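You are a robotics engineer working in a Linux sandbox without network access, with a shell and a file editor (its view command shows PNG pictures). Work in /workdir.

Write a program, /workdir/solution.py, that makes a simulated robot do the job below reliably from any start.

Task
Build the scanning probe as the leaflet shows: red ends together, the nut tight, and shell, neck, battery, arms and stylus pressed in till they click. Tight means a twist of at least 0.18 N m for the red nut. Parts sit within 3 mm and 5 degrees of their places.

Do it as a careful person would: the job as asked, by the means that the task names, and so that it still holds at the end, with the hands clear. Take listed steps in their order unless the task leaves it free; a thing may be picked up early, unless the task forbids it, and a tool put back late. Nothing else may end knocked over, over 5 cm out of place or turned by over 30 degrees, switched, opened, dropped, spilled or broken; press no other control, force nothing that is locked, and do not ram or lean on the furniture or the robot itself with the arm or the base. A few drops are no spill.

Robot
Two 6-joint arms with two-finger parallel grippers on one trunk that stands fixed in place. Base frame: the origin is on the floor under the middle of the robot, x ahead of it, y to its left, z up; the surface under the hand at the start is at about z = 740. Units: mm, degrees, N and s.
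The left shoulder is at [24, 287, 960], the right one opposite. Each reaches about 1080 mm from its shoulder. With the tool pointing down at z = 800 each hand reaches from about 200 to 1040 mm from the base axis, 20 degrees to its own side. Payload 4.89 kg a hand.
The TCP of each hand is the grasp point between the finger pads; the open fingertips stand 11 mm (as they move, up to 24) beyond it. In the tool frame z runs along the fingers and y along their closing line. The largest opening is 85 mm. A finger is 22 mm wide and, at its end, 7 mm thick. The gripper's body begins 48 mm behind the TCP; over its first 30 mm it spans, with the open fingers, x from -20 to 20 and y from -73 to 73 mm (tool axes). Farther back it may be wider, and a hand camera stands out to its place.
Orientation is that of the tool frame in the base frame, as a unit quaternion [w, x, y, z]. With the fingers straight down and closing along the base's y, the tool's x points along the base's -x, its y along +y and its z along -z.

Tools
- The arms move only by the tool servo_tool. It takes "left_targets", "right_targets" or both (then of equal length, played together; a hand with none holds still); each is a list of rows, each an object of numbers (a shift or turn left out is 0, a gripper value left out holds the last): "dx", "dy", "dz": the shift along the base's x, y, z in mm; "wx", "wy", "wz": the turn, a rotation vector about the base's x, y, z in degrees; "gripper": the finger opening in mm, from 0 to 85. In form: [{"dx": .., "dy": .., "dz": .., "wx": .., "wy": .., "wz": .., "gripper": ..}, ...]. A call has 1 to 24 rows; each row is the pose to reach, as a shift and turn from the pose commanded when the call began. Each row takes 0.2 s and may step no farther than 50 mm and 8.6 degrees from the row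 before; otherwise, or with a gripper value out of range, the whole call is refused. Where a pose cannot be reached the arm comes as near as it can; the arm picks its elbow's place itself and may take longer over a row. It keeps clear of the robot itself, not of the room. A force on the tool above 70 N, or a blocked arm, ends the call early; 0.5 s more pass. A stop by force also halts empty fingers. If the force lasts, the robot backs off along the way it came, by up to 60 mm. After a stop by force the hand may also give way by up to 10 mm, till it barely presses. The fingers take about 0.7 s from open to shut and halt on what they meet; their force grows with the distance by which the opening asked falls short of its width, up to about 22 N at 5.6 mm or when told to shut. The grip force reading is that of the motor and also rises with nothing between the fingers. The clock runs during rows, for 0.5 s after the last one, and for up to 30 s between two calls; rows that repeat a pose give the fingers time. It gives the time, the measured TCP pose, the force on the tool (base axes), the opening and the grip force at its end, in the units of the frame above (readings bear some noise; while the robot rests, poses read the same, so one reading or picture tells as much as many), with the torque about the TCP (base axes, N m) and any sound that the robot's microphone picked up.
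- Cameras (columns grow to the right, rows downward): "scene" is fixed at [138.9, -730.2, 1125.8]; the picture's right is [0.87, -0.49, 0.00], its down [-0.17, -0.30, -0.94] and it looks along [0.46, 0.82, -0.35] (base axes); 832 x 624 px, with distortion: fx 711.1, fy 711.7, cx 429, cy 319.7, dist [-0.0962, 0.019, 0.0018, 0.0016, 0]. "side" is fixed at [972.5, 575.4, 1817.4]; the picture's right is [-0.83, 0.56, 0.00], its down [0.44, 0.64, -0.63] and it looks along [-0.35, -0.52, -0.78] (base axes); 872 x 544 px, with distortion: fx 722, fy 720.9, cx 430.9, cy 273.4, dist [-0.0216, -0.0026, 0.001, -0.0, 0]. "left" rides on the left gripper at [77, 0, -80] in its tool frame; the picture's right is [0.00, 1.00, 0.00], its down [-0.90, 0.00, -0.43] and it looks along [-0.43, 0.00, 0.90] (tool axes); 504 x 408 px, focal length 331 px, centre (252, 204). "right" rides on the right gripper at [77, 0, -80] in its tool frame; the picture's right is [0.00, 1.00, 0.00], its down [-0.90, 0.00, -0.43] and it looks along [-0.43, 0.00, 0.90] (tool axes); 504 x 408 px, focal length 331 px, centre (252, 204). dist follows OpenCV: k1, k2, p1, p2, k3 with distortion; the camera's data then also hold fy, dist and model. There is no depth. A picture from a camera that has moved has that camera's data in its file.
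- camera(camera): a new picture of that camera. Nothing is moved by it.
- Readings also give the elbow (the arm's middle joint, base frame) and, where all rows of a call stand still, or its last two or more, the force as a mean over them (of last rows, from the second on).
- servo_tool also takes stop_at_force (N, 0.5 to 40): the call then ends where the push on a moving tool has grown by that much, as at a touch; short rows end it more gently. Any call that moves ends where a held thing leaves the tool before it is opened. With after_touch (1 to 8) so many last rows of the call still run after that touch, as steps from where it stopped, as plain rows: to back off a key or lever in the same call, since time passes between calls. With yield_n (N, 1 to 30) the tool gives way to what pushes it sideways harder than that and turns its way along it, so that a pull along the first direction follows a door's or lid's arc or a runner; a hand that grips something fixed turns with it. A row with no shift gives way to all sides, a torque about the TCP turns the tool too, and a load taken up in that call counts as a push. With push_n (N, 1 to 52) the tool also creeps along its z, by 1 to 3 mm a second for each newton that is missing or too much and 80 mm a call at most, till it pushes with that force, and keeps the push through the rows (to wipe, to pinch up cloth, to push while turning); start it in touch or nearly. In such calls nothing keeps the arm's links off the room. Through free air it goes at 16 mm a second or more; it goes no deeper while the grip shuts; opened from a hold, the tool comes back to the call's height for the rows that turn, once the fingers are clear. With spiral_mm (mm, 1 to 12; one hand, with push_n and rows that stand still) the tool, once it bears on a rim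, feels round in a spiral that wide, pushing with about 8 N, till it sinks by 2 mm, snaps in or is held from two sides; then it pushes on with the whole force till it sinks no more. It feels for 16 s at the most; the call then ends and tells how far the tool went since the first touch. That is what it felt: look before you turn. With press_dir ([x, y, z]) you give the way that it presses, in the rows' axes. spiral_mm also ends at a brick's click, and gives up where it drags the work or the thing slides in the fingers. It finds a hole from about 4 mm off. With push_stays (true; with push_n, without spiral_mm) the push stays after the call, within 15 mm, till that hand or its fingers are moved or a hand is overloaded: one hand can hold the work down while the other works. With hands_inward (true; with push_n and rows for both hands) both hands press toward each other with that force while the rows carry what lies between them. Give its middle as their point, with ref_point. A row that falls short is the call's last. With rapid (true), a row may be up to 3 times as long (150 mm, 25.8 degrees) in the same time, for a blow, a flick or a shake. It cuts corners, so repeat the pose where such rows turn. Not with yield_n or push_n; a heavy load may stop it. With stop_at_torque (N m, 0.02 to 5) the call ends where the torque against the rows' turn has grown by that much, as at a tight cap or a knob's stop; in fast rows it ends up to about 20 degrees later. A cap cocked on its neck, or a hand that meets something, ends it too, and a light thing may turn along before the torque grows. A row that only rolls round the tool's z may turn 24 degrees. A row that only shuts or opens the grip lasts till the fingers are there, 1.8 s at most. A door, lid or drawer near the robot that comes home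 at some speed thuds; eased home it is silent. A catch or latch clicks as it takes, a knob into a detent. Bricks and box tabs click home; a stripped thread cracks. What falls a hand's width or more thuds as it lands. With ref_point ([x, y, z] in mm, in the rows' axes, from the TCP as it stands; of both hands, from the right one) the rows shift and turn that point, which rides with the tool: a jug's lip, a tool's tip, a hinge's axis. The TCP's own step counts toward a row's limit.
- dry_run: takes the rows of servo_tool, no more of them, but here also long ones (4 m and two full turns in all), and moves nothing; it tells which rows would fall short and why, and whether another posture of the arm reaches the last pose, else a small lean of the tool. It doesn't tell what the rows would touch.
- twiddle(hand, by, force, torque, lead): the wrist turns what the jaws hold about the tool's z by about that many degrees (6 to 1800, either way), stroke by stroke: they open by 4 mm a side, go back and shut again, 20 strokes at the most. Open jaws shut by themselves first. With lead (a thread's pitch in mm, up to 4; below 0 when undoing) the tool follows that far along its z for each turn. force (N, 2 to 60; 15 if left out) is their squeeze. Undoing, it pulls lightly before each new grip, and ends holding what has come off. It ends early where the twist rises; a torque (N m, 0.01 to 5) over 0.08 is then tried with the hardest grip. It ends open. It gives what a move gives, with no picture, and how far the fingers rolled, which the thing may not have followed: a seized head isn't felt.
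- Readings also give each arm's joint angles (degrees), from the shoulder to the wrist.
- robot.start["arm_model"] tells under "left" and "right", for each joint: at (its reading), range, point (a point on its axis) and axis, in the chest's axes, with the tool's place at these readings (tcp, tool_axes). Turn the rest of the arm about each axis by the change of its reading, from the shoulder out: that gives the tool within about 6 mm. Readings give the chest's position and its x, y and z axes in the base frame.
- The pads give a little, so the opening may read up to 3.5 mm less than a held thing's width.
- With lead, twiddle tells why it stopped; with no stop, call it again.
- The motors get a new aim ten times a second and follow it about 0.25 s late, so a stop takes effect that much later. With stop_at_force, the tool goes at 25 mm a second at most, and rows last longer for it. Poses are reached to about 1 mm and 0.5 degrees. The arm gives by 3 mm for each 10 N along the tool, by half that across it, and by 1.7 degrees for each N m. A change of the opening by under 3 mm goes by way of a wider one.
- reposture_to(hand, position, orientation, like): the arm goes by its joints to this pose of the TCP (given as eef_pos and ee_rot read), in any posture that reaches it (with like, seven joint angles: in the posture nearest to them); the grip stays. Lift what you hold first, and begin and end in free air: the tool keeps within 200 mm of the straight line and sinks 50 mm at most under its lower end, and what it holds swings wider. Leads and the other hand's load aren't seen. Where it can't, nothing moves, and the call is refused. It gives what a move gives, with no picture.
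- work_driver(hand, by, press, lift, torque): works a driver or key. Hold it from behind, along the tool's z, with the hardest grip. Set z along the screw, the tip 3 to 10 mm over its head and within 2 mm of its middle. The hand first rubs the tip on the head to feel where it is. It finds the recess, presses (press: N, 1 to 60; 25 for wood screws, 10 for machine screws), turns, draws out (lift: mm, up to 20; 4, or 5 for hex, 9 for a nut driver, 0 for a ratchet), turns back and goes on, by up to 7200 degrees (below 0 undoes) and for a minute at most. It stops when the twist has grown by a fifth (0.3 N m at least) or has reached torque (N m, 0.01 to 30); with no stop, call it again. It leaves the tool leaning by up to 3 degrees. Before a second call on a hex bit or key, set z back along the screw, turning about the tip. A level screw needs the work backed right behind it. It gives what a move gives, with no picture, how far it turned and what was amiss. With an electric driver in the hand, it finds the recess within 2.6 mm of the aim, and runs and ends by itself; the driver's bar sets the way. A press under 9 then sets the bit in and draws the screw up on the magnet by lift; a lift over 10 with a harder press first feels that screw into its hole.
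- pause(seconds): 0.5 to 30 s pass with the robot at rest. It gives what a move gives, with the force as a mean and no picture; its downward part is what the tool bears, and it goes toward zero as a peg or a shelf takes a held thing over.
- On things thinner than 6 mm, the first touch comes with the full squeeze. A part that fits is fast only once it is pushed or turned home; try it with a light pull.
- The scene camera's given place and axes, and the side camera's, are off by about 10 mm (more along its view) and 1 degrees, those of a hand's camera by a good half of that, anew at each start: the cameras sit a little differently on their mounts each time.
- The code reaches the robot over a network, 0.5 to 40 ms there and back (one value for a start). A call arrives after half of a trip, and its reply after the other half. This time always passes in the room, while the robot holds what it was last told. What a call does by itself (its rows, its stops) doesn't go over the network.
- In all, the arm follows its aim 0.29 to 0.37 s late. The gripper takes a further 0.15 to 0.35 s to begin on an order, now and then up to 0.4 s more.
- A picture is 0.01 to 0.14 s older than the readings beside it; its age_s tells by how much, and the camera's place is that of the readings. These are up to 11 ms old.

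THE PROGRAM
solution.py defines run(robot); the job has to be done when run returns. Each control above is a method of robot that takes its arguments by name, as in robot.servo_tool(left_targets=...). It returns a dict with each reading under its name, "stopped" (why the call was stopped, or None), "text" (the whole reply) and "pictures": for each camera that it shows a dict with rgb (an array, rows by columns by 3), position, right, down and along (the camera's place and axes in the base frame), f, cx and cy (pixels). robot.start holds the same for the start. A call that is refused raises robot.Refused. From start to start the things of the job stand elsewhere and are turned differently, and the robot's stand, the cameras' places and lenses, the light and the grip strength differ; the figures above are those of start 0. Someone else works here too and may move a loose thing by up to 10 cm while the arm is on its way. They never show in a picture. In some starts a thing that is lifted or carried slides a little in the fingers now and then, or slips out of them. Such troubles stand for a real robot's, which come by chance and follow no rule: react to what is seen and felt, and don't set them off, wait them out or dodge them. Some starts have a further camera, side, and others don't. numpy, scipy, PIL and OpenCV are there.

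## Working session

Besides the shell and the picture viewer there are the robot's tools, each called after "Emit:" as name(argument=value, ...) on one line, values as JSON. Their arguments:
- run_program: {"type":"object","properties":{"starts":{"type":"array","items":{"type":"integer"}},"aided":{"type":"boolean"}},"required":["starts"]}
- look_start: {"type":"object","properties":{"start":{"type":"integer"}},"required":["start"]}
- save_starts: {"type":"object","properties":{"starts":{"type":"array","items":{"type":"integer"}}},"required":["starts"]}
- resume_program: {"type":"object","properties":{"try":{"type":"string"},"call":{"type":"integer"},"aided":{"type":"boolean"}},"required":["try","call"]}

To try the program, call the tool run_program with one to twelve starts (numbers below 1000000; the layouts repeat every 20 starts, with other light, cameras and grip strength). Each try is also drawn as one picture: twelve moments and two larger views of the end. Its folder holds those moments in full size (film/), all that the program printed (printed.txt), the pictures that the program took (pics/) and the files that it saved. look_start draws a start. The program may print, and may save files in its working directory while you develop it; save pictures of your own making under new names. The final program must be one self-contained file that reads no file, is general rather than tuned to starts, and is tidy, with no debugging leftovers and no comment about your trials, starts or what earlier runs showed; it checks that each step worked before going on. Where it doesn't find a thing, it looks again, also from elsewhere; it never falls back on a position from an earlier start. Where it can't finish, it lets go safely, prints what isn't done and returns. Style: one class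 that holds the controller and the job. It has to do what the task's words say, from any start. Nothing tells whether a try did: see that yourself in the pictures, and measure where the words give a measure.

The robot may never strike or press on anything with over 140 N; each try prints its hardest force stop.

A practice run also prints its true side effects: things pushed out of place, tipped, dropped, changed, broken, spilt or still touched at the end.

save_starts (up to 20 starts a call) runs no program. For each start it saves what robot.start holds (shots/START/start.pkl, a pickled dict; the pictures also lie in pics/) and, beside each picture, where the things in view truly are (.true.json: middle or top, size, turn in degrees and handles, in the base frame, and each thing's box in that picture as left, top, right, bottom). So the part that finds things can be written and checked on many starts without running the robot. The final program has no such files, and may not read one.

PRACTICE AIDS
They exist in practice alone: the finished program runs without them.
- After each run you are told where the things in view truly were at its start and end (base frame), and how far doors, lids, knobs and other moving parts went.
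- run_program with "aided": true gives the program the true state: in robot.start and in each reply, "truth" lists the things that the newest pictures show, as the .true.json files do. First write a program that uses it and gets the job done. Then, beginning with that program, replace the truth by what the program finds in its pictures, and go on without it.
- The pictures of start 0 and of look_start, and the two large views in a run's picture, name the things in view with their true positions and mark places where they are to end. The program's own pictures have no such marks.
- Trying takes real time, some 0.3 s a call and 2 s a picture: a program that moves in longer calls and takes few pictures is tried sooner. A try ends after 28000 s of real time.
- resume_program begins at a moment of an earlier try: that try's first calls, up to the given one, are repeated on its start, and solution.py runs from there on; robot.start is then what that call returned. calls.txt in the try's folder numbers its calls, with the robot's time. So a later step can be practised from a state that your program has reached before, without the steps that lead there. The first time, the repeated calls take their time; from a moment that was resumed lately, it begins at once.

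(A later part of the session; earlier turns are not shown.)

```bash
cd /workdir/dev; cat src/d_move.py; sed -n 1,260p src/e_job.py
```

```text
    # ---- Room to move ----

    def chart_table(self, views):
        """Charts the bare table, and guesses a height for all else that isn't a known part."""
        spots = CHART_CORNER + CHART_CELL * np.indices(CHART_SHAPE)[::-1].reshape(2, -1).T
        points = np.c_[spots, np.full(len(spots), TABLE)]
        bare = np.max([self.sample(self.colours(view), self.project(view, points), BARE) for view in views], 0) > 0.5
        self.fixtures = np.zeros_like(self.fixtures)
        known = self.relief(self.things(), 25) > 0
        other = cv2.morphologyEx(np.uint8(~bare.reshape(CHART_SHAPE) & ~known), cv2.MORPH_OPEN, np.ones((7, 7)))
        self.open_table = CHART_CELL * cv2.distanceTransform(1 - other, cv2.DIST_L2, 5)
        standing = np.uint8((other > 0) & (np.cumsum(1 - other, 1) > 20))
        inside = CHART_CELL * cv2.distanceTransform(standing, cv2.DIST_L2, 5)
        self.fixtures = np.minimum(30 * standing + 1.7 * inside, 280).astype(np.float32)

    def relief(self, bodies, margin):
        """A chart of the heights over the table of the fixtures and these bodies, each spread by margin."""
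        heights = np.zeros(CHART_SHAPE, np.float32)
        solids = [moved(body.pose, solid.corners) for body in bodies for solid in body.solids + body.stand]
        for corners in sorted(solids, key=lambda corners: corners[:, 2].max()):
            self.paint(heights, (corners[:, :2] - CHART_CORNER) / CHART_CELL, corners[:, 2].max() - TABLE)
        disc = cv2.getStructuringElement(cv2.MORPH_ELLIPSE, (2 * int(margin / CHART_CELL) + 1,) * 2)
        return cv2.dilate(np.maximum(heights, self.fixtures), disc)

    def charted(self, chart, points):
        return self.sample(chart, (points[..., :2] - CHART_CORNER) / CHART_CELL)

    def things(self, *but):
        """All known bodies that rest somewhere."""
        return [body for body in self.loose + self.built + self.stands
                if not any(body is other for other in but + tuple(self.held.values()))]

    @staticmethod
    def arm_span(hand, tool):
        """The yaw that leaves the wrist in the middle of its range, and how much reach the arm has to spare."""
        wrist = moved(tool, WRIST)
        x, y, z = wrist - SHOULDERS[hand]
        out = max(np.hypot(x, y), 135)
        middle = np.degrees(np.arctan2(y, x) + SIDE[hand] * np.arcsin(134 / out))
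        link = 100 * unit(np.array([-tool[2, 2], turned(middle)[:, 0] @ tool[:, 2]]))
        ahead, up = (np.sqrt(out ** 2 - 134 ** 2), z) - link
        stretch, height = np.hypot(ahead, up), wrist[2] - link[1] - TABLE
        from_trunk = norm(wrist[:2]) - 250 - 200 * norm(tool[:2, 2])
        return middle, min(816 - stretch, stretch - 150, out - 260, height - 80, wrist[0] - 190, from_trunk)

    def stance(self, hand, tool):
        """A pose as place, lean and yaw, with the yaw counted the way round that the wrist allows."""
        upright, middle = tool @ pose(spin=(0, 180, 0)), self.arm_span(hand, tool)[0]
        _, _, z, w = Rotation.from_matrix(upright[:3, :3]).as_quat()
        yaw = middle + wrapped(2 * np.degrees(np.arctan2(z, w)) - middle)
        return np.r_[tool[:3, 3], spin_of(turned(-yaw) @ upright)[:2], yaw]

    def reliefs(self, *but):
        """Charts of all that is in the way of a hand, with ever wider margins."""
        others = [other for other in self.things(*but) if not any(other.solids is body.stand for body in but)]
        return [self.relief(others, margin) for margin in (0, 5, 10, 15, 20)]

    def ease(self, hand, tool, points, reliefs):
        """Rates a pose by the least that it has to spare: in room round the hand, in reach and at the wrist."""
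        middle, reach = self.arm_span(hand, tool)
        outward = unit(np.cross(tool[:3, 2], turned(middle)[:3, 1]))
        twist = max(abs(self.stance(hand, tool)[5] - middle), np.degrees(np.arccos(-0.9999 * tool[:3, 0] @ outward)))
        points = moved(tool, points)
        gaps = np.array([(points[:, 2] - TABLE - self.charted(relief, points)).min() for relief in reliefs])
        room, across = 5 * (gaps > 0).sum() + min(gaps[0], 0), max(-SIDE[hand] * tool[1, 3], 0)
        return min(room, (165 - twist) / 2, reach / 2) - twist / 60 - across / 50

    # ---- Moving ----

    def follow(self, hand, poses, gripper=None, **options):
        """Plays one row for each pose; tells why the robot stopped early, if it did."""
        origin, rows = self.aim[hand], []
        for target in poses:
            values = np.r_[target[:3, 3] - origin[:3, 3], spin_of(target @ inv(origin))].tolist()
            rows.append(dict(zip(("dx", "dy", "dz", "wx", "wy", "wz"), values)))
            if gripper is not None:
                rows[-1]["gripper"] = float(np.clip(gripper, 0, 85))
        stopped = self.order("servo_tool", **{hand + "_targets": rows}, **options)
        tool, body = self.tool(hand), self.held[hand]
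        if stopped or "out of reach" in self.state["text"] or apart(tool, poses[-1])[0] > 12:
            self.aim = {side: self.tool(side) for side in SIDE}
        else:
            self.aim[hand] = poses[-1]
        if body:
            body.pose = tool @ body.grip
            if self.opening(hand) < body.width - 2.5 or "left the tool" in (stopped or ""):
                raise RuntimeError(f"the {body.name} has slipped")
        return stopped

    def route(self, hand, goal, shares):
        start, end = self.stance(hand, self.aim[hand]), self.stance(hand, goal)
        return [posed(start + share * (end - start)) for share in shares]

    def glide(self, hand, goal, gripper=None, leeway=8):
        """Moves straight to the goal through free air, easing in and out."""
        way = self.stance(hand, goal) - self.stance(hand, self.aim[hand])
        steps = max(norm(way[:3]) / 42, (norm(way[3:5]) + abs(way[5])) / 7.8, 0.1)
        legs = int(np.ceil(steps / 20.5))
        rows = np.arange(int(np.ceil(steps / legs)) + 2)
        speeds = np.minimum(np.minimum(rows + 1, rows[::-1] + 1), 3)
        for stop in self.route(hand, goal, np.arange(1, legs + 1) / legs):
            if self.follow(hand, self.route(hand, stop, np.r_[np.cumsum(speeds) / speeds.sum(), 1]), gripper):
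                raise RuntimeError(f"the {hand} hand was stopped: {self.state['stopped']}")
            distance, angle = apart(self.tool(hand), stop)
            if distance > leeway or angle > 8:
                self.aim[hand] = self.tool(hand)
                raise RuntimeError(f"the {hand} hand can't reach {stop[:3, 3].round()}")
            self.aim[hand] = self.route(hand, self.tool(hand), [0.25])[0]

    def creep(self, hand, goal, guard, step=3.0, gripper=None):
        """Moves slowly to the goal; tells whether a push of guard N stopped it."""
        rows = int(np.clip(np.ceil(apart(self.aim[hand], goal)[0] / step), 1, 21))
        return self.follow(hand, self.route(hand, goal, np.r_[np.arange(1, rows + 1) / rows, 1, 1]), gripper,
                           stop_at_force=guard)

    def grip(self, hand, opening):
        self.follow(hand, [self.aim[hand]], opening)

    def travel(self, hand, goal, gripper=None, leeway=8):
        self.cruise(hand, goal, gripper)
        self.glide(hand, goal, None if self.held[hand] else gripper, leeway)

    def cruise(self, hand, goal, gripper=None):
        """Gets round the shoulder and over all that is in the way to the goal; a load is kept as low as it can be."""
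        load, tools = self.held[hand], self.route(hand, goal, np.linspace(0, 1, 31))
        outs = [norm((moved(tool, WRIST) - SHOULDERS[hand])[:2]) for tool in tools]
        if min(outs) + 2 < min(outs[0], outs[-1], 280):
            self.travel(hand, shifted(tools[np.argmin(outs)], (100, 0, 0)), gripper, ROUGHLY)
            tools = self.route(hand, goal, np.linspace(0, 1, 31))
        gripper = None if load else gripper
        points = underside(round(max(self.opening(hand), gripper or 0)))
        if load:
            points = np.r_[points, self.outline([self.body(load.name, load.grip)])]
        relief = self.relief(self.things(), 20)
        carried = np.array([moved(tool, points) - UP * tool[2, 3] for tool in tools])
        levels = np.maximum.accumulate((TABLE + 20 + self.charted(relief, carried) - carried[..., 2]).max(1))
        gains = [norm(tool[:2, 3] - tools[0][:2, 3]) * (max(levels[-1], goal[2, 3]) - level)
                 for tool, level in zip(tools, levels)]
        legs = [(goal, levels[-1])]
        if load and max(gains) > 4000:
            legs.insert(0, (at_level(tools[np.argmax(gains)], TABLE), levels[np.argmax(gains)]))
        for end, level in legs:
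            if level > self.aim[hand][2, 3] + 4:
                self.glide(hand, at_level(self.aim[hand], level), leeway=ROUGHLY)
            if level > end[2, 3] + 4:
                self.glide(hand, at_level(end, level), gripper, ROUGHLY)

    def park(self, hand):
        goal = pointing((420, 480 * SIDE[hand], 1020), 0)
        if hand not in self.steadying and apart(self.tool(hand), goal)[0] > 20:
            self.travel(hand, goal, 85, ROUGHLY)

    def make_way_for(self, hand):
        self.park("left" if hand == "right" else "right")
    # ---- Getting to know the table ----

    def look_round(self, hand, stations):
        self.make_way_for(hand)
        views = []
        for x, y in stations:
            self.travel(hand, pointing((x, y * SIDE[hand], 1050), 0, 14), 85, ROUGHLY)
            views.append(self.look(hand))
        return views

    def look_about(self, hand, spot, turn=120, aslant=45):
        """Close pictures of a spot from three sides, this turn apart, with the hand so far off the spot."""
        self.release_work()
        self.make_way_for(hand)
        over = pointing((*spot, TABLE + max(130, 45 + self.charted(self.relief(self.things(), 110), spot))), 0)
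        inward = np.linspace(0, (560, 140 * SIDE[hand], 1000) - over[:3, 3], 30)
        over = next(shifted(over, step) for step in inward if self.arm_span(hand, shifted(over, step))[1] > 0)
        (middle, spare), views = self.arm_span(hand, over), []
        for yaw in (middle + turn, middle, middle - turn):
            self.travel(hand, pointing(over[:3, 3], yaw) @ pose((min(spare, aslant), 0, 0)), 85, ROUGHLY)
            views.append(self.look(hand))
        return views

    @staticmethod
    def hands_for(spot):
        """Both hands, first the one on the spot's side."""
        return sorted(SIDE, key=lambda hand: -SIDE[hand] * spot[1])

    def survey(self):
        """Finds all parts, the cameras' true places and the free table."""
        views, groups, self.loose = [], [], []
        for hand in SIDE:
            views += self.look_round(hand, STATIONS)
            self.learn_tint(hand, views[-4:])
        for name, part in KINDS.items():
            pattern = [self.body(name, rest, on_stand=True) for rest in part.rests]
            match = self.search(views, pattern, self.loose)
            for hand in SIDE:
                if match.score < LIKELY:
                    views += self.look_round(hand, FURTHER_STATIONS)
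                    match = self.search(views[-4:], pattern, self.loose)
            if match.score < LIKELY:
                raise RuntimeError(f"the {name} can't be found")
            self.loose += match.bodies
            groups.append(match)
        self.chart_table(views)
        for hand in ("right", "left"):
            self.calibrate(hand, views)
        for view in views:
            view.colours = None
        for match in groups:
            self.refind(match.views[0], match.bodies, self.things(*match.bodies), 18)
        self.chart_table(views)

    def calibrate(self, hand, views):
        """Looks at a cluster of parts from three sides to find where the hand's camera truly sits."""
        spots = grid(np.arange(420, 700, 20), np.arange(0, 300, 20) * SIDE[hand])
        middles = np.array([body.pose[:2, 3] for body in self.loose if body.kind.sides < 12 and not body.stand])
        spot = spots[np.exp(-(norm(spots[:, None] - middles, axis=2) / 80) ** 2).sum(1).argmax()]
        views = [view for view in views if view.hand == hand] + self.look_about(hand, spot, 80, 0)
        near = [body for body in self.loose if norm(body.pose[:2, 3] - spot) < 170 and body.name != "neck"]
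        marks = self.placed(near, pose())
        for span in (36, 12, 5):
            traces = []
            for view in views:
                for body, mark in zip(near, marks):
                    copy, others = self.placed([mark], pose()), self.things(body)
                    if len(self.trace(view, mark, others).points) > 30 and self.refind(view, copy, others, span) > SURE:
                        traces += self.measure([view], copy, others, 2)
                        traces[-1].body = mark
            if not traces:
                raise RuntimeError(f"the {hand} camera shows none of the parts")
            self.adjust_mount(hand, traces)

    def take_stock(self):
        """Looks over the table again, and finds those parts that are no longer where they were."""
        views = [view for hand in SIDE for view in self.look_round(hand, STATIONS)]
        for body in self.loose:
            near = sorted(views, key=lambda view: norm(self.project(view, body.pose[:3, 3]) - view.centre))[:3]
            shares = [self.fit([view], self.placed([body], pose()), others=self.things(body)) for view in near]
            body.astray = body.astray or max(shares) < SURE
        for body in sorted(self.loose, key=lambda body: -np.ptp(body.solids[0].corners, axis=0).prod()):
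            if body.astray:
                self.look_for(body)
        self.chart_table(views)

    def sightings(self, spot, patterns, others):
        """Looks from high over the spot, then all over the table; yields the best match of each look."""
        hands, station = self.hands_for(spot), (np.clip(spot[0], 400, 720), np.clip(abs(spot[1]), 0, 440))
        self.release_work()
        for hand, stations in [(hands[0], [station])] + list(product(hands, (STATIONS, FURTHER_STATIONS))):
            views = self.look_round(hand, stations)
            yield max((self.search(views, pattern, others) for pattern in patterns), key=score)

    def leads(self, body, others):
        """Yields spots that are worth a close look: where the body seems to be, has been, or could be hidden."""
        haunts, body.haunts = [self.middle([body])] + body.haunts, []
        hideouts = sorted((self.middle([other]) for other in others), key=lambda spot: norm(spot - haunts[0]))
        for sighting in self.sightings(haunts[0], [[lie] for lie in self.lies(body)], others):
            if sighting.score > 0.6 * LIKELY:
                yield self.middle(sighting.bodies)
            yield from haunts
        yield from hideouts

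    def look_for(self, body):
        """Finds a part that has fallen or been moved, and makes out how it lies."""
        self.leave_stand(body)
        others, best, visited = self.things(body), Record(score=0.0), []
        for spot in self.leads(body, others):
            if all(norm(spot - old) > 25 for old in visited):
                visited.append(spot)
                views = self.look_about(self.hands_for(spot)[0], spot)
                best = max(best, self.make_out(views, body, spot, others), key=score)
            if best.score > SURE - 0.04 * min(len(visited), 5):
                break
        if best.score < 0.6 * LIKELY:
            raise RuntimeError(f"the {body.name} can't be found")
        body.pose, body.astray = best.bodies[0].pose, False

    def look_for_work(self):
        base = self.built[0]
        pattern = self.placed(self.built, inv(turned(yaw_of(base.pose), base.pose[:3, 3])))
        for sighting in self.sightings(base.pose[:2, 3], [pattern], self.things(*self.built)):
            if sighting.score > LIKELY:
                for body, found in zip(self.built, sighting.bodies):
                    body.pose, body.astray = found.pose, False
                return
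        raise RuntimeError("the probe can't be found")

    # ---- Picking up and setting down ----

    def plan(self, body, seat):
        """The easiest way to take the body to its seat: a hand, a grasp, and a pose of the body at either end."""
        turns = [turned(360 * side / body.kind.sides) for side in range(body.kind.sides)]
        reliefs, ways = self.reliefs(body), []
        for hand in ("right",) if body.kind.is_rod else SIDE:
            for grasp in body.kind.grasps:
                grasp = self.off_table(grasp, [body.pose])
                points, rated = underside(grasp.opening), []
                for end in (body.pose, seat):
                    eases = [self.ease(hand, end @ turn @ grasp.pose, points, reliefs) for turn in turns]
                    rated.append((max(eases), end @ turns[np.argmax(eases)]))
                (pick_ease, rest), (seat_ease, goal) = rated
                ways.append(Record(hand=hand, grasp=grasp, rest=rest, seat=goal, open=pick_ease > 0,
                                   ease=min(pick_ease, seat_ease) + 0.2 * (pick_ease + seat_ease)))
        return max(ways, key=lambda way: way.ease)

    def holds(self, body, yaw):
        """Yields the places where fingers of this yaw can pinch the body."""
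        points = moved(turned(-yaw), self.outline([body]))
        centre = (points[:, 0].min() + points[:, 0].max()) / 2
        for shift in range(-48, 49, 4):
            inner, outer = (points[np.abs(points[:, 0] - centre - shift) < half] for half in (6, 12))
            if len(inner) and 3.5 < np.ptp(outer[:, 1]) < min(np.ptp(inner[:, 1]) + 1, 62):
                width, across = np.ptp(inner[:, 1]), (inner[:, 1].min() + inner[:, 1].max()) / 2
                levels = inner[np.abs(inner[:, 1] - across) > width / 2 - 0.6, 2]
                level = max((levels.min() + levels.max()) / 2, points[:, 2].max() - 58)
                yield Record(middle=moved(turned(yaw), (centre + shift, across, level)), width=width,
                             top=levels.max(), off_centre=abs(shift))

    def rescue_grasps(self, body, axis, turn, lie):
        """Yields grasps along this axis, each with a cost, by which the body can be turned so far into the lie."""
        yaw, rests = np.degrees(np.arctan2(-axis[0], axis[1])), [body.pose, shifted(lie, UP * TABLE)]
        leans = (-0.3 * turn, -0.5 * turn) if turn else (0, -20, 20)
        for hold, lean, (depth, gap) in product(self.holds(body, yaw), leans, ((6, 14), (3, 14), (4, 7))):
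            aim = pointing(hold.middle, yaw, lean) @ pose((0, 0, depth - finger_reach(hold.width)))
            grasp = self.off_table(grasp_at(inv(body.pose) @ aim, hold.width, gap), rests)
            tool = body.pose @ grasp.pose
            if lowest_tip(tool, hold.width) < hold.top - 3.3:
                missed = sum((np.array(apart(miss, tool)) < (8, 30)).all() for miss in body.misses)
                shallow = 20 - depth - gap + apart(aim, tool)[0]
                yield grasp, hold.off_centre / 3 + abs(lean) / 8 + 30 * abs(axis[2]) + shallow + 40 * missed

    def plan_rescue(self, body):
        """The best way to take up a body that lies badly, and to tip it toward upright by up to a quarter turn."""
        tilt, reliefs, ways = np.degrees(np.arccos(np.clip(body.pose[2, 2], 0, 1))), self.reliefs(body), []
        axes = [sign * axis for axis in body.pose[:3, :3].T for sign in (1, -1) if abs(axis[2]) < 0.6]
        for axis, turn in product(axes, {0, tilt * (tilt > 40)}):
            lie = self.resting(body, levelled(pose(spin=axis * turn) @ body.pose))
            gain = 60 * lie[2, 2] + 30 * lie[2, 0] * (body.kind.sides == 1)
            for (grasp, cost), hand in product(self.rescue_grasps(body, axis, turn, lie), SIDE):
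                points = np.r_[underside(grasp.opening), underside(round(grasp.width))]
                ease = self.ease(hand, body.pose @ grasp.pose, points, reliefs)
                ways.append(Record(hand=hand, grasp=grasp, rest=body.pose, lie=lie, open=ease > 0,
                                   ease=(200 + min(ease, 15) if ease > 0 else 4 * ease) + gain - cost))
        if not ways:
            body.astray = True
            raise RuntimeError(f"the {body.name} offers no hold")
        return max(ways, key=lambda way: way.ease)

    @staticmethod
    def off_table(grasp, rests):
        """The grasp, drawn back as far as the fingertips need to clear the table at these poses of the body."""
        tools = [rest @ grasp.pose for rest in rests]
        back = max(0, *((TABLE + 0.3 - lowest_tip(tool, grasp.width)) / -tool[2, 2] for tool in tools))
        return Record(pose=grasp.pose @ pose((0, 0, -back)), width=grasp.width, opening=grasp.opening)

    def over(self, tool, bodies, gap):
        """The tool pose raised till its fingertips are this far over the bodies."""
        return at_level(tool, self.outline(bodies)[:, 2].max() + gap + 15)

    def pick_up(self, name, seat):
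        """Takes a part of this kind for the seat; one that lies badly is first set right on free table."""
        for _ in range(10):
            body = self.part(name)
            if body.astray:
                self.look_for(body)
            way = self.plan(body, seat) if body.pose[2, 2] > 0.998 and len(body.misses) < 3 else None
            if way and way.open:
                if self.approach(body, way, LIKELY) and self.take(body, way, 3.5):
                    body.way, body.home = way, None if name == "board" else way.rest
                    body.haunts.append(seat[:2, 3])
                    return body
                continue
            self.release_work()
            way = self.plan_rescue(body)
            if not (way.open or body.cramped):
                body.cramped = True
                continue
            if self.approach(body, way, 0.4 * LIKELY) and self.take(body, way, 7):
                self.set_down(way.hand, self.free_place(way.hand, way.lie))
            body.astray = True
        raise RuntimeError(f"the {name} can't be picked up")

    def approach(self, body, way, least):
        """Measures the body from just above; tells whether it is seen where the way was planned for."""
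        body.pose = way.rest
        body.misses.append(body.pose @ way.grasp.pose)
        self.make_way_for(way.hand)
        self.travel(way.hand, self.over(body.pose @ way.grasp.pose, [body], 25), 85, ROUGHLY)
        view, others = self.look(way.hand), self.things(body)
        self.discount(view, others)
        body.astray = self.refind(view, [body], others, 12) < least
        return not body.astray and (np.array(apart(way.rest, body.pose)) < (12, 10)).all()

    def take(self, body, way, leeway):
        """Goes down round the body, grips it and lifts it a little; tells whether it came, about as wide as due."""
        hand, grasp = way.hand, way.grasp
        goal = body.pose @ grasp.pose
        above = self.over(goal, [body], 12)
        body.haunts = [self.middle([body])]
        self.glide(hand, above, grasp.opening)
        if not self.creep(hand, goal, 8, step=5):
            self.grip(hand, 0)
            if self.opening(hand) > 2 and abs(self.opening(hand) - grasp.width) < leeway + grasp.width / 20:
                miss = inv(self.tool(hand)) @ goal
                body.grip = pose(miss[:3, 3] * (1, 0, 1), spin_of(miss) * (0, 1, 0)) @ inv(grasp.pose)
                self.held[hand], body.width, body.way, body.home = body, self.opening(hand), None, None
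                self.leave_stand(body)
                if not self.creep(hand, shifted(goal, UP * 15), 15, step=5):
                    body.misses, body.cramped = [], False
                    return True
                self.held[hand], body.astray = None, True
            self.grip(hand, grasp.opening)
        self.glide(hand, at_level(self.tool(hand), above[2, 3] + 15))
        return False

    def leave_stand(self, body):
        if body.stand:
            self.stands.append(Record(name="stand", pose=body.pose, solids=body.stand, stand=[]))
```

```bash
cd /workdir/dev; sed -n 261,648p src/e_job.py; cat src/f_run.py
```

```text
            body.stand = []

    def check_grip(self, view, body):
        """Measures how the body sits in the fingers; all but a thin one would show it if they had slid down."""
        body.pose = view.tool @ body.grip
        slides = [pose(-UP * slide) for slide in (2.5, 5, 7.5, 10) if body.width > 6]
        if self.fit_best([view], [body], slides, IN_FINGERS, frame=view.tool, favour=1.25) < LIKELY:
            body.way = None
            raise RuntimeError(f"the {body.name} sits askew in the fingers")
        body.grip = inv(view.tool) @ body.pose

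    def free_place(self, hand, lie):
        """A pose like lie for the held body, on bare table near the hand and within easy reach of both hands."""
        body, spots = self.held[hand], grid(np.arange(340, 760, 15), np.arange(-360, 360, 15))
        radius = norm(self.outline([self.body(body.name, lie)])[:, :2], axis=1).max()
        spare = [cKDTree(self.outline(self.things())[:, :2]).query(spots)[0], self.charted(self.open_table, spots)]
        spare += [norm(spots - other.pose[:2, 3], axis=1) - 110 for other in self.built[:1]]
        for shoulder in SHOULDERS.values():
            out = norm(spots - shoulder[:2], axis=1)
            spare += [out - 300, 900 - out]
        ratings = np.minimum(np.min(spare, 0) - radius, 60) - norm(spots - body.pose[:2, 3], axis=1) / 12
        reliefs, points, places = self.reliefs(), underside(round(body.width) + 14), []
        tall = self.relief(self.things(), 140)
        for index in np.argsort(-ratings)[:120:6]:
            for yaw in range(0, 360, 20):
                place = turned(yaw, (*spots[index], TABLE)) @ lie
                tool = place @ inv(body.grip)
                wrist = moved(tool, WRIST)
                eases = [self.ease(hand, tool, points, reliefs), wrist[2] - TABLE - 70 - self.charted(tall, wrist)]
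                if body.kind.is_rod:
                    regrasp = shifted(place @ body.kind.grasps[0].pose, UP * 8)
                    eases.append(self.ease("right", regrasp, points, reliefs))
                places.append((min(eases) + ratings[index] / 4 + 50 * (min(eases) > 0), place))
        return max(places, key=lambda place: place[0])[1]

    def set_down(self, hand, place, within=np.inf):
        """Lowers the held body till it bears and lets go, unless it bears more than within over the place."""
        body = self.held[hand]
        goal = place @ inv(body.grip)
        self.cruise(hand, shifted(goal, UP * 25))
        above = at_level(goal, max(self.aim[hand][2, 3], goal[2, 3] + 25))
        self.glide(hand, above)
        if not self.creep(hand, shifted(goal, UP * 8), 6, step=5):
            self.creep(hand, shifted(goal, -2 * UP), 6, step=2)
        if body.pose[2, 3] - place[2, 3] > within:
            body.way = None
            self.glide(hand, shifted(above, UP * 20))
            raise RuntimeError(f"something is in the way of the {body.name}")
        self.let_go(hand, UP)
        body.pose = place

    def put_aside(self, hand):
        """Sets the held body down where it came from, if it stood well there, or else on free table."""
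        body = self.held[hand]
        if body.home is None:
            self.set_down(hand, self.free_place(hand, self.resting(body, levelled(body.pose))))
        else:
            self.set_down(hand, body.home)
            body.stand = body.kind.stand if body.home[2, 3] > TABLE + 20 else []

    def let_go(self, hand, way=None):
        """Opens the hand and draws it back, along its fingers unless a way is given."""
        self.held[hand] = None
        self.steadying.discard(hand)
        self.grip(hand, self.opening(hand) + 12)
        self.glide(hand, shifted(self.aim[hand], 65 * (-self.aim[hand][:3, 2] if way is None else way)), leeway=25)

    # ---- Keeping track of the work ----

    def part(self, name):
        """The loose part of this kind that is in hand, or else gives the least trouble."""
        return min((body for body in self.loose if body.name == name),
                   key=lambda body: (body not in self.held.values(), len(body.misses) + body.cramped))

    def join(self, body, seat):
        """Counts the body as built in, at this pose on the base."""
        self.loose = [other for other in self.loose if other is not body]
        self.built.append(body)
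        body.seat = seat
        body.pose = self.work_frame(body.name) @ seat

    def crown(self):
        """The hub and what it carries: these can turn a little on the neck."""
        return [body for body in self.built if body.name in ("hub", "nut", "arm")]

    def work_frame(self, name="base"):
        """The frame in which the seat of this kind of part is given."""
        anchor = self.crown()[0] if name in ("nut", "arm") else self.built[0]
        return anchor.pose @ inv(anchor.seat)

    def twist(self):
        """How far the hub is turned out of line with the base."""
        return yaw_of(inv(self.work_frame()) @ self.work_frame("arm")) if self.crown() else 0

    def find_work(self, hand, slack=ON_TABLE):
        """Measures, from where the hand is, what it holds and where the work stands."""
        view, crown, twist = self.look(hand), self.crown(), self.twist()
        if self.held[hand]:
            self.check_grip(view, self.held[hand])
        trunk = [body for body in self.built if body not in crown]
        others = self.things(*self.built) + [body for body in self.held.values() if body]
        share = self.fit_best([view], trunk, [], slack, others + crown)
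        if share < 0.55 and slack is ON_TABLE:
            copies = self.placed(trunk, pose())
            self.refind(view, copies, others + crown, 15)
            share = self.fit_best([view], trunk, [copies[0].pose @ inv(trunk[0].pose)], slack, others + crown)
        if crown:
            motion = self.work_frame() @ crown[0].seat @ turned(twist) @ inv(crown[0].pose)
            for body in crown:
                body.pose = motion @ body.pose
            self.fit_best([view], crown, [], ON_PEG, others + trunk)
        if share < LIKELY and not self.steadying:
            self.built[0].astray = True
            raise RuntimeError("the probe isn't where it was")
        return view

    def proud(self, view, body):
        """How far the picture shows a built-in body to stand out of its seat; infinite if it isn't there."""
        copy, place = self.placed([body], pose()), self.work_frame(body.name) @ body.seat
        outward = -place[:3, :3] @ body.kind.way_in
        motions = [pose(outward * step) for step in (-3, 3, 6, 9)]
        share = self.fit_best([view], copy, motions, IN_SOCKET, self.things(body), favour=1.25)
        return (copy[0].pose[:3, 3] - place[:3, 3]) @ outward if share > 0.3 else np.inf

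    def sits(self, hand, body, within):
        """Tells whether the body is seen so near its seat, from where the hand is or else from close by."""
        if self.proud(self.find_work(hand), body) < within:
            return True
        return np.median([self.proud(view, body) for view in self.look_about(hand, self.middle([body]))]) < within

    def hold_work(self, hand, grasp, width, frame="base"):
        """Grips the work at a pose that is given in one of its frames."""
        self.make_way_for(hand)
        self.travel(hand, self.work_frame(frame) @ grasp @ pose((0, 0, -60)), 85)
        self.find_work(hand)
        goal = self.work_frame(frame) @ grasp
        self.glide(hand, goal @ pose((0, 0, -40)), width + 14)
        self.steadying.add(hand)
        if not self.creep(hand, goal, 6, step=5):
            self.grip(hand, 0)
        if abs(self.opening(hand) - width) > 3:
            raise RuntimeError("the probe can't be held")

    def release_work(self):
        for hand in sorted(self.steadying):
            self.let_go(hand)

    def steady_hub(self):
        """Has the left hand hold the hub, leaving the side toward the right hand free."""
        if "left" not in self.steadying:
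            facing = 90 * round((-90 - yaw_of(self.work_frame())) / 90)
            grasp = turned(facing, (NECK_X, 0, 0)) @ pointing((-22, 0, HUB_Z + 5 + finger_reach(46)), 0)
            self.hold_work("left", grasp, 46, "arm")

    def hold_shell(self, turns=()):
        """Grips the shell near its nose, with the hand that can best turn the work by these motions."""
        self.release_work()
        covered = sum(body.name == "arm" for body in self.built) == 4
        grasp = SHELL_FROM_THE_FRONT if covered else SHELL_FROM_ABOVE
        reliefs, points = self.reliefs(*self.built), underside(70)
        hand = max(SIDE, key=lambda hand: 3 * SIDE[hand] + min(
            self.ease(hand, self.work_frame() @ turn @ grasp, points, reliefs) for turn in (pose(), *turns)))
        self.hold_work(hand, grasp, 56)
        return hand

    def turn_work(self, yaw):
        """Turns the work on the table till it has this yaw."""
        for _ in range(4):
            turn = np.clip(wrapped(yaw - yaw_of(self.work_frame())), -100, 100)
            if abs(turn) < 15:
                return
            phases = np.linspace(0, np.pi, int(abs(turn) / 4.8) + 4)[1:]
            turns = [turned(turn * (1 - np.cos(phase)) / 2) for phase in phases]
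            hand = self.hold_shell(turns)
            frame, start = self.work_frame(), self.aim[hand]
            self.follow(hand, [frame @ step @ inv(frame) @ start for step in turns])
            for body in self.built:
                body.pose = self.aim[hand] @ inv(start) @ body.pose
            self.let_go(hand)
            self.find_work(hand)
        raise RuntimeError("the probe can't be turned")

    # ---- Putting together ----

    def choose_site(self, base):
        """A pose for the base with room round it, within easy reach of both hands."""
        spots = grid(np.arange(320, 700, 10), np.arange(-200, 260, 10))
        parts = cKDTree(self.outline(self.things(base))[:, :2])
        lanes = [np.linspace(body.pose[:2, 3], body.pose[:2, 3] - (220, 0), 12)
                 for body in self.loose if body.kind.is_rod]
        spare = [self.charted(self.open_table, spots) - 100, cKDTree(np.concatenate(lanes)).query(spots)[0] - 150,
                 150 - self.charted(self.relief([], 110), spots)]
        for shoulder in SHOULDERS.values():
            out = norm(spots - shoulder[:2], axis=1)
            spare += [out - 380, 850 - out]
        sites = []
        for yaw in (270, 240, 210, 180):
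            along = turned(yaw)[:2, 0]
            room = [parts.query(spots + step * along)[0] - 60 for step in (-45, -15, 15, 45)]
            rating = np.minimum(np.min(spare + room, 0), 45) + np.minimum(np.min(spare, 0), 60) / 10
            sites.append((rating.max() + 12 * (yaw == 270), turned(yaw, (*spots[rating.argmax()], TABLE))))
        return max(sites, key=lambda site: site[0])[1]

    def set_base(self):
        if not self.built:
            base = self.part("base")
            if base not in self.held.values():
                self.pick_up("base", self.choose_site(base))
            self.set_down(base.way.hand, base.way.seat, within=12)
            self.join(base, pose())
            self.find_work(base.way.hand)

    def feel_in(self, hand, goal, way, depth):
        """Tries the socket at the goal, then round about it; returns the hand's free load once past the rim."""
        across, catches = unit(np.cross(way, goal[:3, 1])), self.catches()
        for sideways, up in FEELERS:
            aim = shifted(goal, sideways * goal[:3, 1] + up * across)
            self.creep(hand, shifted(aim, -way * (depth + 3)), 6, step=4)
            if (aim[:3, 3] - self.tool(hand)[:3, 3]) @ way > depth + 7:
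                break
            free = self.force(hand)
            blocked = self.creep(hand, shifted(aim, -way * (depth - 3.5)), 6, step=2)
            if self.catches() > catches or not blocked and (free - self.force(hand)) @ way < 3:
                return free
        return None

    def press(self, hand, goal, way, free, catches=0):
        """Pushes on, harder when it sticks, till so many catches hold or, with none due, till it bears at the goal."""
        force, limit = (4, 11) if catches else (2, 7)
        short = np.inf
        for _ in range(14):
            before, short = short, (goal[:3, 3] - self.tool(hand)[:3, 3]) @ way
            push = self.force(hand) - free
            aside, pushing = (push - (push @ way) * way) / (3 * STIFFNESS), -push @ way
            force += 2.3 * (short > before - 0.7 and (pushing > 1 or bool(self.state["stopped"])))
            if (self.catches() >= catches if catches else short < 1.2 and pushing > 1) or force > limit or short < -8:
                break
            ahead = max((force - pushing) / STIFFNESS + max(short, 0) * (pushing < 2.5), 1.2 * (pushing < 1))
            self.creep(hand, shifted(self.aim[hand], aside + way * ahead), max(force - pushing, 0) + 3, step=2)
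        push = self.force(hand) - free
        self.follow(hand, [shifted(self.aim[hand], (push + (push @ way) * way) / (2 * STIFFNESS))] * 2)
        return short

    def press_anew(self, hand, goal, way, free, catches):
        """Draws back and presses again; the stylus is left in place meanwhile, as the fingers may meet the nose."""
        body, back = self.held[hand], -3.5 * way
        if body and body.name == "stylus":
            self.grip(hand, body.width + 5)
            self.creep(hand, shifted(self.aim[hand], back), 7, step=2)
            self.grip(hand, 0)
            body.grip = inv(self.tool(hand)) @ shifted(body.pose, -back)
            return self.press(hand, shifted(goal, back), way, free, catches)
        self.creep(hand, shifted(self.aim[hand], back), 7, step=2)
        return self.press(hand, goal, way, free, catches)

    def insert(self, hand, body, seat):
        """Measures the held body and the work in one picture, and puts the body in; tells whether it went home."""
        part, place = body.kind, self.work_frame(body.name) @ seat
        inward = place[:3, :3] @ part.way_in
        self.glide(hand, shifted(place @ inv(body.grip), -inward * (part.clear + 15)) @ pose((0, part.peek, 0)))
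        self.find_work(hand, UNTOUCHED if body.name == "stylus" else ON_TABLE)
        place = self.work_frame(body.name) @ seat
        goal, inward = place @ inv(body.grip), place[:3, :3] @ part.way_in
        if part.clear > part.depth:
            self.glide(hand, shifted(goal, -inward * (part.clear + 8)))
        snaps, catches = self.sounds.count("snap"), self.catches() + 1
        free = self.feel_in(hand, goal, inward, part.depth)
        if free is not None and part.clicks:
            short = self.press(hand, goal, inward, free, catches)
            if self.catches() < catches and short < 2.5:
                short = self.press_anew(hand, goal, inward, free, catches)
            if self.catches() >= catches or self.sounds.count("snap") > snaps and short < 2.5:
                return True
        elif free is not None:
            rise = (THREAD + 1) * (body.name == "nut")
            if self.press(hand, shifted(goal, -inward * rise), inward, free) + rise < part.depth - 2.5:
                return True
        self.creep(hand, shifted(goal, -inward * (part.clear + 15)), 12, step=5)
        return False

    def install(self, name, seat):
        """Takes a part of this kind to its seat, puts it in and checks that it sits there."""
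        if any(body.name == name and apart(body.seat, seat)[0] < 1 for body in self.built):
            return
        body, level = self.part(name), KINDS[name].is_rod
        if body not in self.held.values():
            if level:
                self.turn_work(90 - yaw_of(seat))
            if level and not body.astray:
                self.steady_hub()
            body = self.pick_up(name, self.work_frame(name) @ seat)
            body.seat = inv(self.work_frame(name)) @ body.way.seat
        if level:
            self.steady_hub()
        hand, lead = body.way.hand, pose(-body.kind.way_in * (body.kind.clear + 15 + 90 * level))
        self.travel(hand, self.work_frame(name) @ body.seat @ lead @ inv(body.grip) @ pose((0, body.kind.peek, 0)))
        if not any(self.insert(hand, body, body.seat) for _ in range(2)):
            self.put_aside(hand)
            raise RuntimeError(f"the {name} doesn't go home")
        self.let_go(hand)
        self.join(body, body.seat)
        rise = THREAD * (name == "nut")
        body.pose = shifted(body.pose, UP * rise)
        if not self.sits(hand, body, rise + 3.5):
            self.loose.append(self.built.pop())
            body.astray = True
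            raise RuntimeError(f"the {name} doesn't sit in its place")

    def mend(self):
        """Presses the shell home again if a catch has been heard to let go."""
        due = sum(body.kind.clicks for body in self.built)
        if self.catches() < due:
            hand = self.hold_shell()
            if self.catches() < due:
                self.press_anew(hand, self.aim[hand], -UP, self.force(hand), due)
            self.let_go(hand)
            self.find_work(hand)
        if self.catches() < due:
            raise RuntimeError("a catch has let go")

    def tighten_nut(self):
        """The right hand holds the shell while the left one runs the nut down and makes it tight."""
        nut = self.built[-1]
        self.turn_work(270)
        self.hold_work("right", SHELL_FROM_THE_FRONT, 56)
        top = pointing(nut.pose[:3, 3] + UP * (4.5 + finger_reach(27)), -20)
        self.travel("left", shifted(top, UP * 45), 41)
        self.creep("left", top, 6, step=5)
        self.steadying.add("left")
        for _ in range(5):
            stopped = self.order("twiddle", hand="left", by=1800, lead=PITCH, torque=0.26)
            self.aim = {hand: self.tool(hand) for hand in SIDE}
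            if stopped:
                break
        nut.pose = self.work_frame("nut") @ nut.seat
        self.release_work()
        if "rose to the torque" not in (stopped or "") or not self.sits("left", nut, 2):
            raise RuntimeError("the nut isn't tight")

    # ---- The job ----

    def recover(self, keep_hold):
        """Notes what has slipped, lets go of the work and finds that again if need be."""
        for hand, body in self.held.items():
            if body:
                self.held[hand] = None
                self.grip(hand, 0)
                if self.opening(hand) < 1.5:
                    body.astray = True
                    continue
                sound = abs(self.opening(hand) - body.width) < 1
                self.held[hand], body.width = body, self.opening(hand)
                if not (keep_hold and sound and body.way):
                    self.put_aside(hand)
        self.release_work()
        if self.built and self.built[0].astray:
            self.look_for_work()

    def insist(self, step, *arguments):
        """Carries out a step, and begins it anew after a mishap; tells whether it got done."""
        for attempt in range(7):
            try:
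                if attempt:
                    self.recover(keep_hold=attempt == 1)
                    if step not in (self.survey, self.withdraw) and not any(self.held.values()):
                        self.take_stock()
                step(*arguments)
                return True
            except Exception as mishap:
                print(f"Mishap: {mishap}.")
        return False

    def withdraw(self):
        self.recover(keep_hold=False)
        for hand in ("right", "left"):
            self.park(hand)

    def build(self):
        steps = [("finding the parts", self.survey), ("the base", self.set_base)]
        steps += [(f"the {name}", self.install, name, KINDS[name].seats[0])
                  for name in ("laser", "board", "camera", "shell", "neck", "battery", "hub", "nut")]
        steps += [("tightening the nut", self.tighten_nut)]
        steps += [(f"the {name}", self.install, name, seat) for name in ("arm", "stylus") for seat in KINDS[name].seats]
        while steps and self.insist(*steps[0][1:]):
            steps.pop(0)
            self.insist(self.mend)
        self.insist(self.withdraw)
        print("Not done: " + ", ".join(step[0] for step in steps) + "." if steps else "The probe is built.")
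def run(robot):
    ProbeBuilder(robot).build()
```

```bash
cd /workdir/dev; cat t_res2.py; cat logged.py; OMP_NUM_THREADS=1 python3 t_res2.py 023_start7001:705.4 023_start7008:1432.8
```

```text
import time; from t_mo3 import *
for x in sys.argv[1:]:
    r,t=x.split(':'); ns,name,spot,old=at(r,float(t)); b,views,body=setup(r,ns,name)
    d=load(r,ns[-1]+1)[0]; body.pose=next(o for o in d.loose if o.name==name and not o.stand).pose
    for k in range(4):
        t=time.time(); w=b.plan_rescue(body); T=body.pose@w.grasp.pose
        print(x,name,w.hand,round(w.ease,1),b.centre(body),moved(T,(0,0,finger_reach(w.grasp.width))),round(w.grasp.width,1),w.grasp.opening,b.stance(w.hand,T)[4:],'->',w.lie[2,:3],round(time.time()-t,1)); body.misses.append(T)
import sys,time,pickle,traceback,importlib,os
import numpy as np
np.set_printoptions(precision=1,suppress=True,linewidth=220)
class Timeout(BaseException): pass
def make(P):
  pose,inv,spin_of,yaw_of,apart=P.pose,P.inv,P.spin_of,P.yaw_of,P.apart
  def fmt(m): return f"{m[:3,3]} y{yaw_of(m):.1f}"
  def six(m): return f"{m[:3,3]} {spin_of(m)}"
  class Logged(P.ProbeBuilder):
    def __init__(s,robot):
        s.f=open('log.txt','w',buffering=1); s.n=0; s.depth=0; s.target=None; s.t0=time.time(); s.truth=[]; s.seen={}
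        pickle.dump({k:v for k,v in robot.start.items()},open('start.pkl','wb'))
        super().__init__(robot)
    def log(s,*a): print(f"{s.state['time']:6.1f}",' '*s.depth,*a,file=s.f)
    def follow(s,hand,poses,gripper=None,**o):
        s.target=(hand,poses[-1],len(poses),gripper); b=s.held[hand]
        if b is not s.carried[0] and (b or hand==s.carried[2]): s.carried=(b,s.state['time'],hand)
        if b and s.drops.get(b.name) and not o and gripper is None and len(poses)>3:
            k=int((s.drops[b.name][0]-(s.state['time']-s.carried[1]))/0.2)
            if k<len(poses)-1: s.drops[b.name].pop(0); s.drop=(max(k,0),b.width+9); s.log('DROP',b.name,'z',round(poses[max(k,0)][2,3]-740))
        return super().follow(hand,poses,gripper,**o)
    limit=2300; drops={}; drop=None; carried=(None,0,None)
    def order(s,control,**a):
        if s.state['time']>s.limit: raise Timeout()
        if s.drop:
            k,w=s.drop; s.drop=None; key=[x for x in a if x.endswith('targets')][0]
            a[key]=a[key][:k+2]
            for row in a[key][k:]: row['gripper']=float(w)
            super().order(control,**a); super().order('pause',seconds=0.7); r=super().order(control,**{key:[{'gripper':0.0}]})
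        else: r=super().order(control,**a)
        l=s.state
        ex=[x for x in l['text'].split('\n') if not x.startswith(('time','left_','right_','chest','left joints','right joints')) and 'stops so far' not in x]; ex=[x.replace('the force on the tool changed by as much as was asked; the commanded pose','FORCE').replace('out of reach, approached as far as the arm can','REACH')[:150] for x in ex]
        h=s.target[0] if control=='servo_tool' and s.target else a.get('hand','left')
        e=''
        if s.target and control=='servo_tool':
            e=f"n{s.target[2]} g{s.target[3]} err {s.tool(h)[:3,3]-s.target[1][:3,3]} {apart(s.tool(h),s.target[1])[1]:.1f}"
        st=s.stance(h,s.tool(h)); o=' '.join(f'{k[-5:]}={v:.1f}' for k,v in a.items() if not k.endswith('targets') and k!='hand')
        s.log('.',h[0],control if control!='servo_tool' else '',st[:3],st[3:],e,'F',s.force(h),'T',l[h+'_ft_torque'],'w',l[h+'_width'],o or '',*ex); s.target=None
        return r
    def look(s,hand):
        r=s.listen(s.robot.camera(camera=hand));
        if 'heard' in r['text']: s.log('CAMERA heard',r['text'][-80:])
        Pc=r['pictures'][hand]; s.n+=1
        v=s.view_of(hand,Pc); v.n=s.n; s.truth=r.get('truth',[])
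        B=lambda L:[(b.name,b.pose,bool(b.stand),getattr(b,'grip',None)) for b in L]
        pickle.dump(dict(hand=hand,picture=Pc,state={k:x for k,x in s.state.items() if k!='pictures'},mount=s.mount,err=dict(s.mount_error),tint=dict(s.tint),loose=B(s.loose),built=B(s.built),held={h:B([b])[0] for h,b in s.held.items() if b},truth=s.truth),open(f'v{s.n:03d}.pkl','wb'))
        for t in s.truth:
            nm=t['name']; c=np.array(t['centre']); old=s.seen.setdefault(nm,[])
            if not any(np.linalg.norm(c-o)<4 for o in old):
                if old and len(s.built)<9 and (nm!='target arm' or len(old)>3) or t.get('tilt',0)>5: s.log('TRUTH',nm,c,t['yaw'],'tilt',t.get('tilt'))
                old.append(c)
        T={t['name'].split()[-1]:t for t in s.truth}
        s.log('LOOK',s.n,hand,*([f"{k} {T[k]['centre']} {T[k]['yaw']}" for k in ('shell','neck','hub','nut') if k in T] if len(s.built)>8 else [])); return v
    def fit(s,views,bodies,*a,**k):
        b0=bodies[0].pose; r=super().fit(views,bodies,*a,**k)
        if not s.quiet: s.log('fit',getattr(views[0],'n',0),bodies[0].name,len(bodies),f'{r:.2f}',fmt(bodies[0].pose),'d',six(inv(b0)@bodies[0].pose))
        return r
    quiet=0
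    def search(s,views,bodies,*a):
        s.quiet+=1; m=super().search(views,bodies,*a); s.quiet-=1
        s.log('search',bodies[0].name,f'{m.score:.2f}',*((fmt(m.bodies[0].pose),'up',m.bodies[0].pose[2,:3]) if m.bodies else ())); return m
    def take_stock(s):
        s.log('> take_stock'); s.depth+=1
        try: super().take_stock()
        finally: s.depth-=1
    def calibrate(s,*a):
        s.quiet+=1; super().calibrate(*a); s.quiet-=1
    def refind(s,view,bodies,*a,**k):
        b0=bodies[0].pose; s.quiet+=1; r=super().refind(view,bodies,*a,**k); s.quiet-=1
        if not s.quiet: s.log('refind',getattr(view,'n',0),bodies[0].name,f'{r:.2f}',fmt(bodies[0].pose),'d',six(inv(b0)@bodies[0].pose))
        return r
    def make_out(s,views,body,spot,others):
        s.quiet+=1; m=super().make_out(views,body,spot,others); s.quiet-=1
        s.log('make_out',body.name,spot,f'{m.score:.2f}',fmt(m.bodies[0].pose),'up',m.bodies[0].pose[2,:3]); return m
    def fit_best(s,view,bodies,*a,**k):
        b0=bodies[0].pose; s.quiet+=1; r=super().fit_best(view,bodies,*a,**k); s.quiet-=1
        if not s.quiet: s.log('fit',getattr(view[0],'n',0),bodies[0].name,len(bodies),f'{r:.2f}',fmt(bodies[0].pose),'d',bodies[0].pose[:3,3]-b0[:3,3],spin_of(inv(b0)@bodies[0].pose))
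        return r
    def plan_rescue(s,body):
        w=super().plan_rescue(body); s.log('rescue',body.name,w.hand,f'{w.ease:.1f}',fmt(w.rest),'up',w.rest[2,:3],'->',w.lie[2,:3],'at',P.moved(w.rest@w.grasp.pose,(0,0,20)),s.stance(w.hand,w.rest@w.grasp.pose)[4:],'w',round(w.grasp.width),w.grasp.opening); return w
    def adjust_mount(s,hand,traces):
        super().adjust_mount(hand,traces); e=np.concatenate([s.residuals(t,pose())[0][t.weight>0.3] for t in traces])
        s.log('mount',hand,len(traces),s.mount_error[hand][:3,3],np.round(spin_of(s.mount_error[hand]),2).tolist(),'med',round(float(np.median(np.abs(e))),2))
    def plan(s,body,*a,**k):
        w=super().plan(body,*a,**k); s.log('plan',body.name,w.hand,f'{w.ease:.1f}',fmt(w.rest),fmt(w.seat)); return w
    def chart_table(s,views):
        super().chart_table(views); import cv2
        cv2.imwrite('chart.png',np.uint8(np.clip(np.dstack([s.relief(s.loose,0)*2,s.fixtures,s.open_table]),0,255)))
  def wrap(name):
    def f(s,*a,**k):
        tag=' '.join(str(getattr(x,'name',x)) for x in a if isinstance(x,(str,int,float)) or hasattr(x,'name'))
        s.log('>',name,tag); s.depth+=1
        try: r=getattr(P.ProbeBuilder,name)(s,*a,**k)
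        except Exception as e:
            s.log('!',name,repr(e),*([traceback.format_exc()] if not isinstance(e,RuntimeError) else [])); raise
        finally: s.depth-=1
        if isinstance(r,(bool,float,np.floating,np.bool_)): s.log('<',name,r if isinstance(r,(bool,np.bool_)) else round(float(r),2))
        return r
    setattr(Logged,name,f)
  skip={'take_stock','plan_rescue','calibrate','look','fit','search','refind','adjust_mount','plan','chart_table','order','follow'}
  src=open(P.__file__).read(); job=src[src.index('# ---- Getting to know'):]
  import re
  for name in re.findall(r'\n    def (\w+)\(self',job):
    if name not in skip|{'part','over','join','things','crown','work_frame','off_table','twist','leave_stand','release_work','steady_hub','insist','sightings','let_go','leads','holds','rescue_grasps'}: wrap(name)
  return Logged
NAMES=dict(battery='grey')
def droptest(names,seed):
  def job(b,P):
    rng=np.random.default_rng(seed); b.survey(); b.insist(b.set_base); res=[]
    def trial(name,seat):
        body=b.part(name)
        if body not in b.held.values(): body=b.pick_up(name,seat)
        h=body.way.hand; b.travel(h,P.shifted(body.way.seat@P.pose(-body.kind.way_in*(30+100*body.kind.way_in[0])),(0,0,0))@P.inv(body.grip))
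        v=b.look(h); b.check_grip(v,body)
        c=np.concatenate([s.corners for s in body.solids]); mid=P.moved(body.pose,(c.min(0)+c.max(0))/2)
        ts=[t for t in b.truth if NAMES.get(body.name,body.name) in t['name'] and 'carton' not in t['name']]
        t=min(ts,key=lambda t:np.linalg.norm(t['centre']-mid)); b.log('RESULT',body.name,np.array(t['centre'])-mid,'tilt',t['tilt'],'yaw',t['yaw'],round(P.yaw_of(body.pose)))
        res.append(f"{body.name}:{np.linalg.norm(t['centre']-mid):.0f}/{t['tilt']}")
        b.drops={}
        if body.kind.is_rod:
            keep=body.pose; body.pose=P.pose((600,230,800)); place=b.free_place(h,b.resting(body,P.levelled(keep))); body.pose=keep
            b.set_down(h,place); b.loose=[o for o in b.loose if o is not body]; b.stands.append(body)
        else: b.put_aside(h)
    for name in names:
        rod=P.KINDS[name].is_rod
        seat=P.turned(90,b.built[0].pose[:3,3]*(1,1,0)+(0,-70,874 if name=='arm' else 790)) if rod else b.work_frame()@P.KINDS[name].seats[0]
        b.drops={name:[rng.uniform(1.7,3.4 if rod else 4.5) if rng.random()<0.85 else rng.uniform(4.5,8)]}; b.log('TRIAL',name,b.drops); t0=b.state['time']
        ok=b.insist(trial,name,seat); b.log('TRIAL END',name,ok,round(b.state['time']-t0))
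        if not ok: res.append(name+':FAIL'); break
        if b.state['time']>1900: break
    print(*res)
  return job
def reachtest(b,P):
    rng=np.random.default_rng(1); out=[]; h='right'; b.park('left'); b.travel(h,P.pointing((560,-300,960),0),85)
    for k in range(700):
        near=k<520
        at=(rng.uniform(230,520),rng.uniform(-520,120),rng.choice([762,775,800,880,960])) if near else (rng.uniform(700,1000),rng.uniform(-500,250),rng.choice([762,800,880,960]))
        T=P.pointing(at,rng.uniform(-180,180),rng.choice([0,0,-30,-40,-20,20,45,63])); mid,spare=b.arm_span(h,T); tw=b.stance(h,T)[5]-mid
        if abs(tw)>165 or spare<-40 or spare>110: continue
        o=b.aim[h]; rows=[]
        for t in b.route(h,T,np.arange(1,13)/12):
            v=np.r_[t[:3,3]-o[:3,3],P.spin_of(t@P.inv(o))].tolist(); rows.append(dict(zip(("dx","dy","dz","wx","wy","wz"),v)))
        try: txt=b.robot.dry_run(right_targets=rows)['text']
        except Exception as e: txt='EXC '+repr(e)
        out.append((T,spare,tw,txt))
    pickle.dump(out,open('reach.pkl','wb'))
def run(robot,job='build'):
    import shutil; shutil.copy('/workdir/dev/probe.py','probe_used.py'); sys.path.insert(0,os.getcwd())
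    P=importlib.import_module('probe_used'); b=make(P)(robot)
    n=int(os.getcwd().split('start')[-1]) if 'start' in os.getcwd() else 0
    if 5000<=n<6000:
        rng=np.random.default_rng(n); b.drops={k:[rng.uniform(1.7,4.5) if rng.random()<0.7 else rng.uniform(4.5,9) for _ in range(2 if k=='arm' else 1)] for k in P.KINDS if rng.random()<(0.9 if k=='arm' else 0.45)}; b.log(b.drops)
    if 6000<=n<8000: b.limit=1500
    if 6000<=n<7000: job=droptest(['arm']*4+['stylus'],n)
    if 7000<=n<8000: job=droptest(list(np.random.default_rng(n).permutation(['laser','board','camera','shell','neck','battery','hub','nut'])),n)
    if n==8000: job=reachtest
    try: getattr(b,job)() if isinstance(job,str) else job(b,P)
    except (Exception,Timeout) as e:
        b.log(traceback.format_exc()); print('FAILED',repr(e))
    print('t',b.state['time'],'real',round(time.time()-b.t0),'built',len(b.built),{x:b.sounds.count(x) for x in set(b.sounds)},'twist',round(float(b.twist()),1))
023_start7001:705.4 nut right 181.9 [ 597.7 -237.1  753.6] [ 596.  -235.1  756.4] 16.8 24 [-27.  129.5] -> [ 1. -0. -0.] 0.7
023_start7001:705.4 nut right 172.9 [ 597.7 -237.1  753.6] [ 599.3 -239.1  764.2] 16.8 24 [-27.  -50.5] -> [-1. -0.  0.] 0.6
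023_start7001:705.4 nut right 141.9 [ 597.7 -237.1  753.6] [ 596.  -235.1  756.4] 16.8 24 [-27.  129.5] -> [ 1. -0. -0.] 0.8
023_start7001:705.4 nut right 132.9 [ 597.7 -237.1  753.6] [ 599.3 -239.1  764.2] 16.8 24 [-27.  -50.5] -> [-1. -0.  0.] 0.7
023_start7008:1432.8 board left 6.0 [627.9  89.3 742.2] [626.4  90.2 745.7] 33.8 48 [-27.  -31.9] -> [ 0. -0.  1.] 1.6
023_start7008:1432.8 board left 3.3 [627.9  89.3 742.2] [619.6  94.4 745.7] 33.8 48 [-27.  -31.9] -> [ 0. -0.  1.] 1.9
023_start7008:1432.8 board left 0.6 [627.9  89.3 742.2] [612.8  98.7 745.7] 33.8 48 [-27.  -31.9] -> [ 0. -0.  1.] 1.9
023_start7008:1432.8 board left -7.6 [627.9  89.3 742.2] [608.7 101.2 748.8] 33.8 41 [-45.  -31.9] -> [ 0. -0.  1.] 1.7
```

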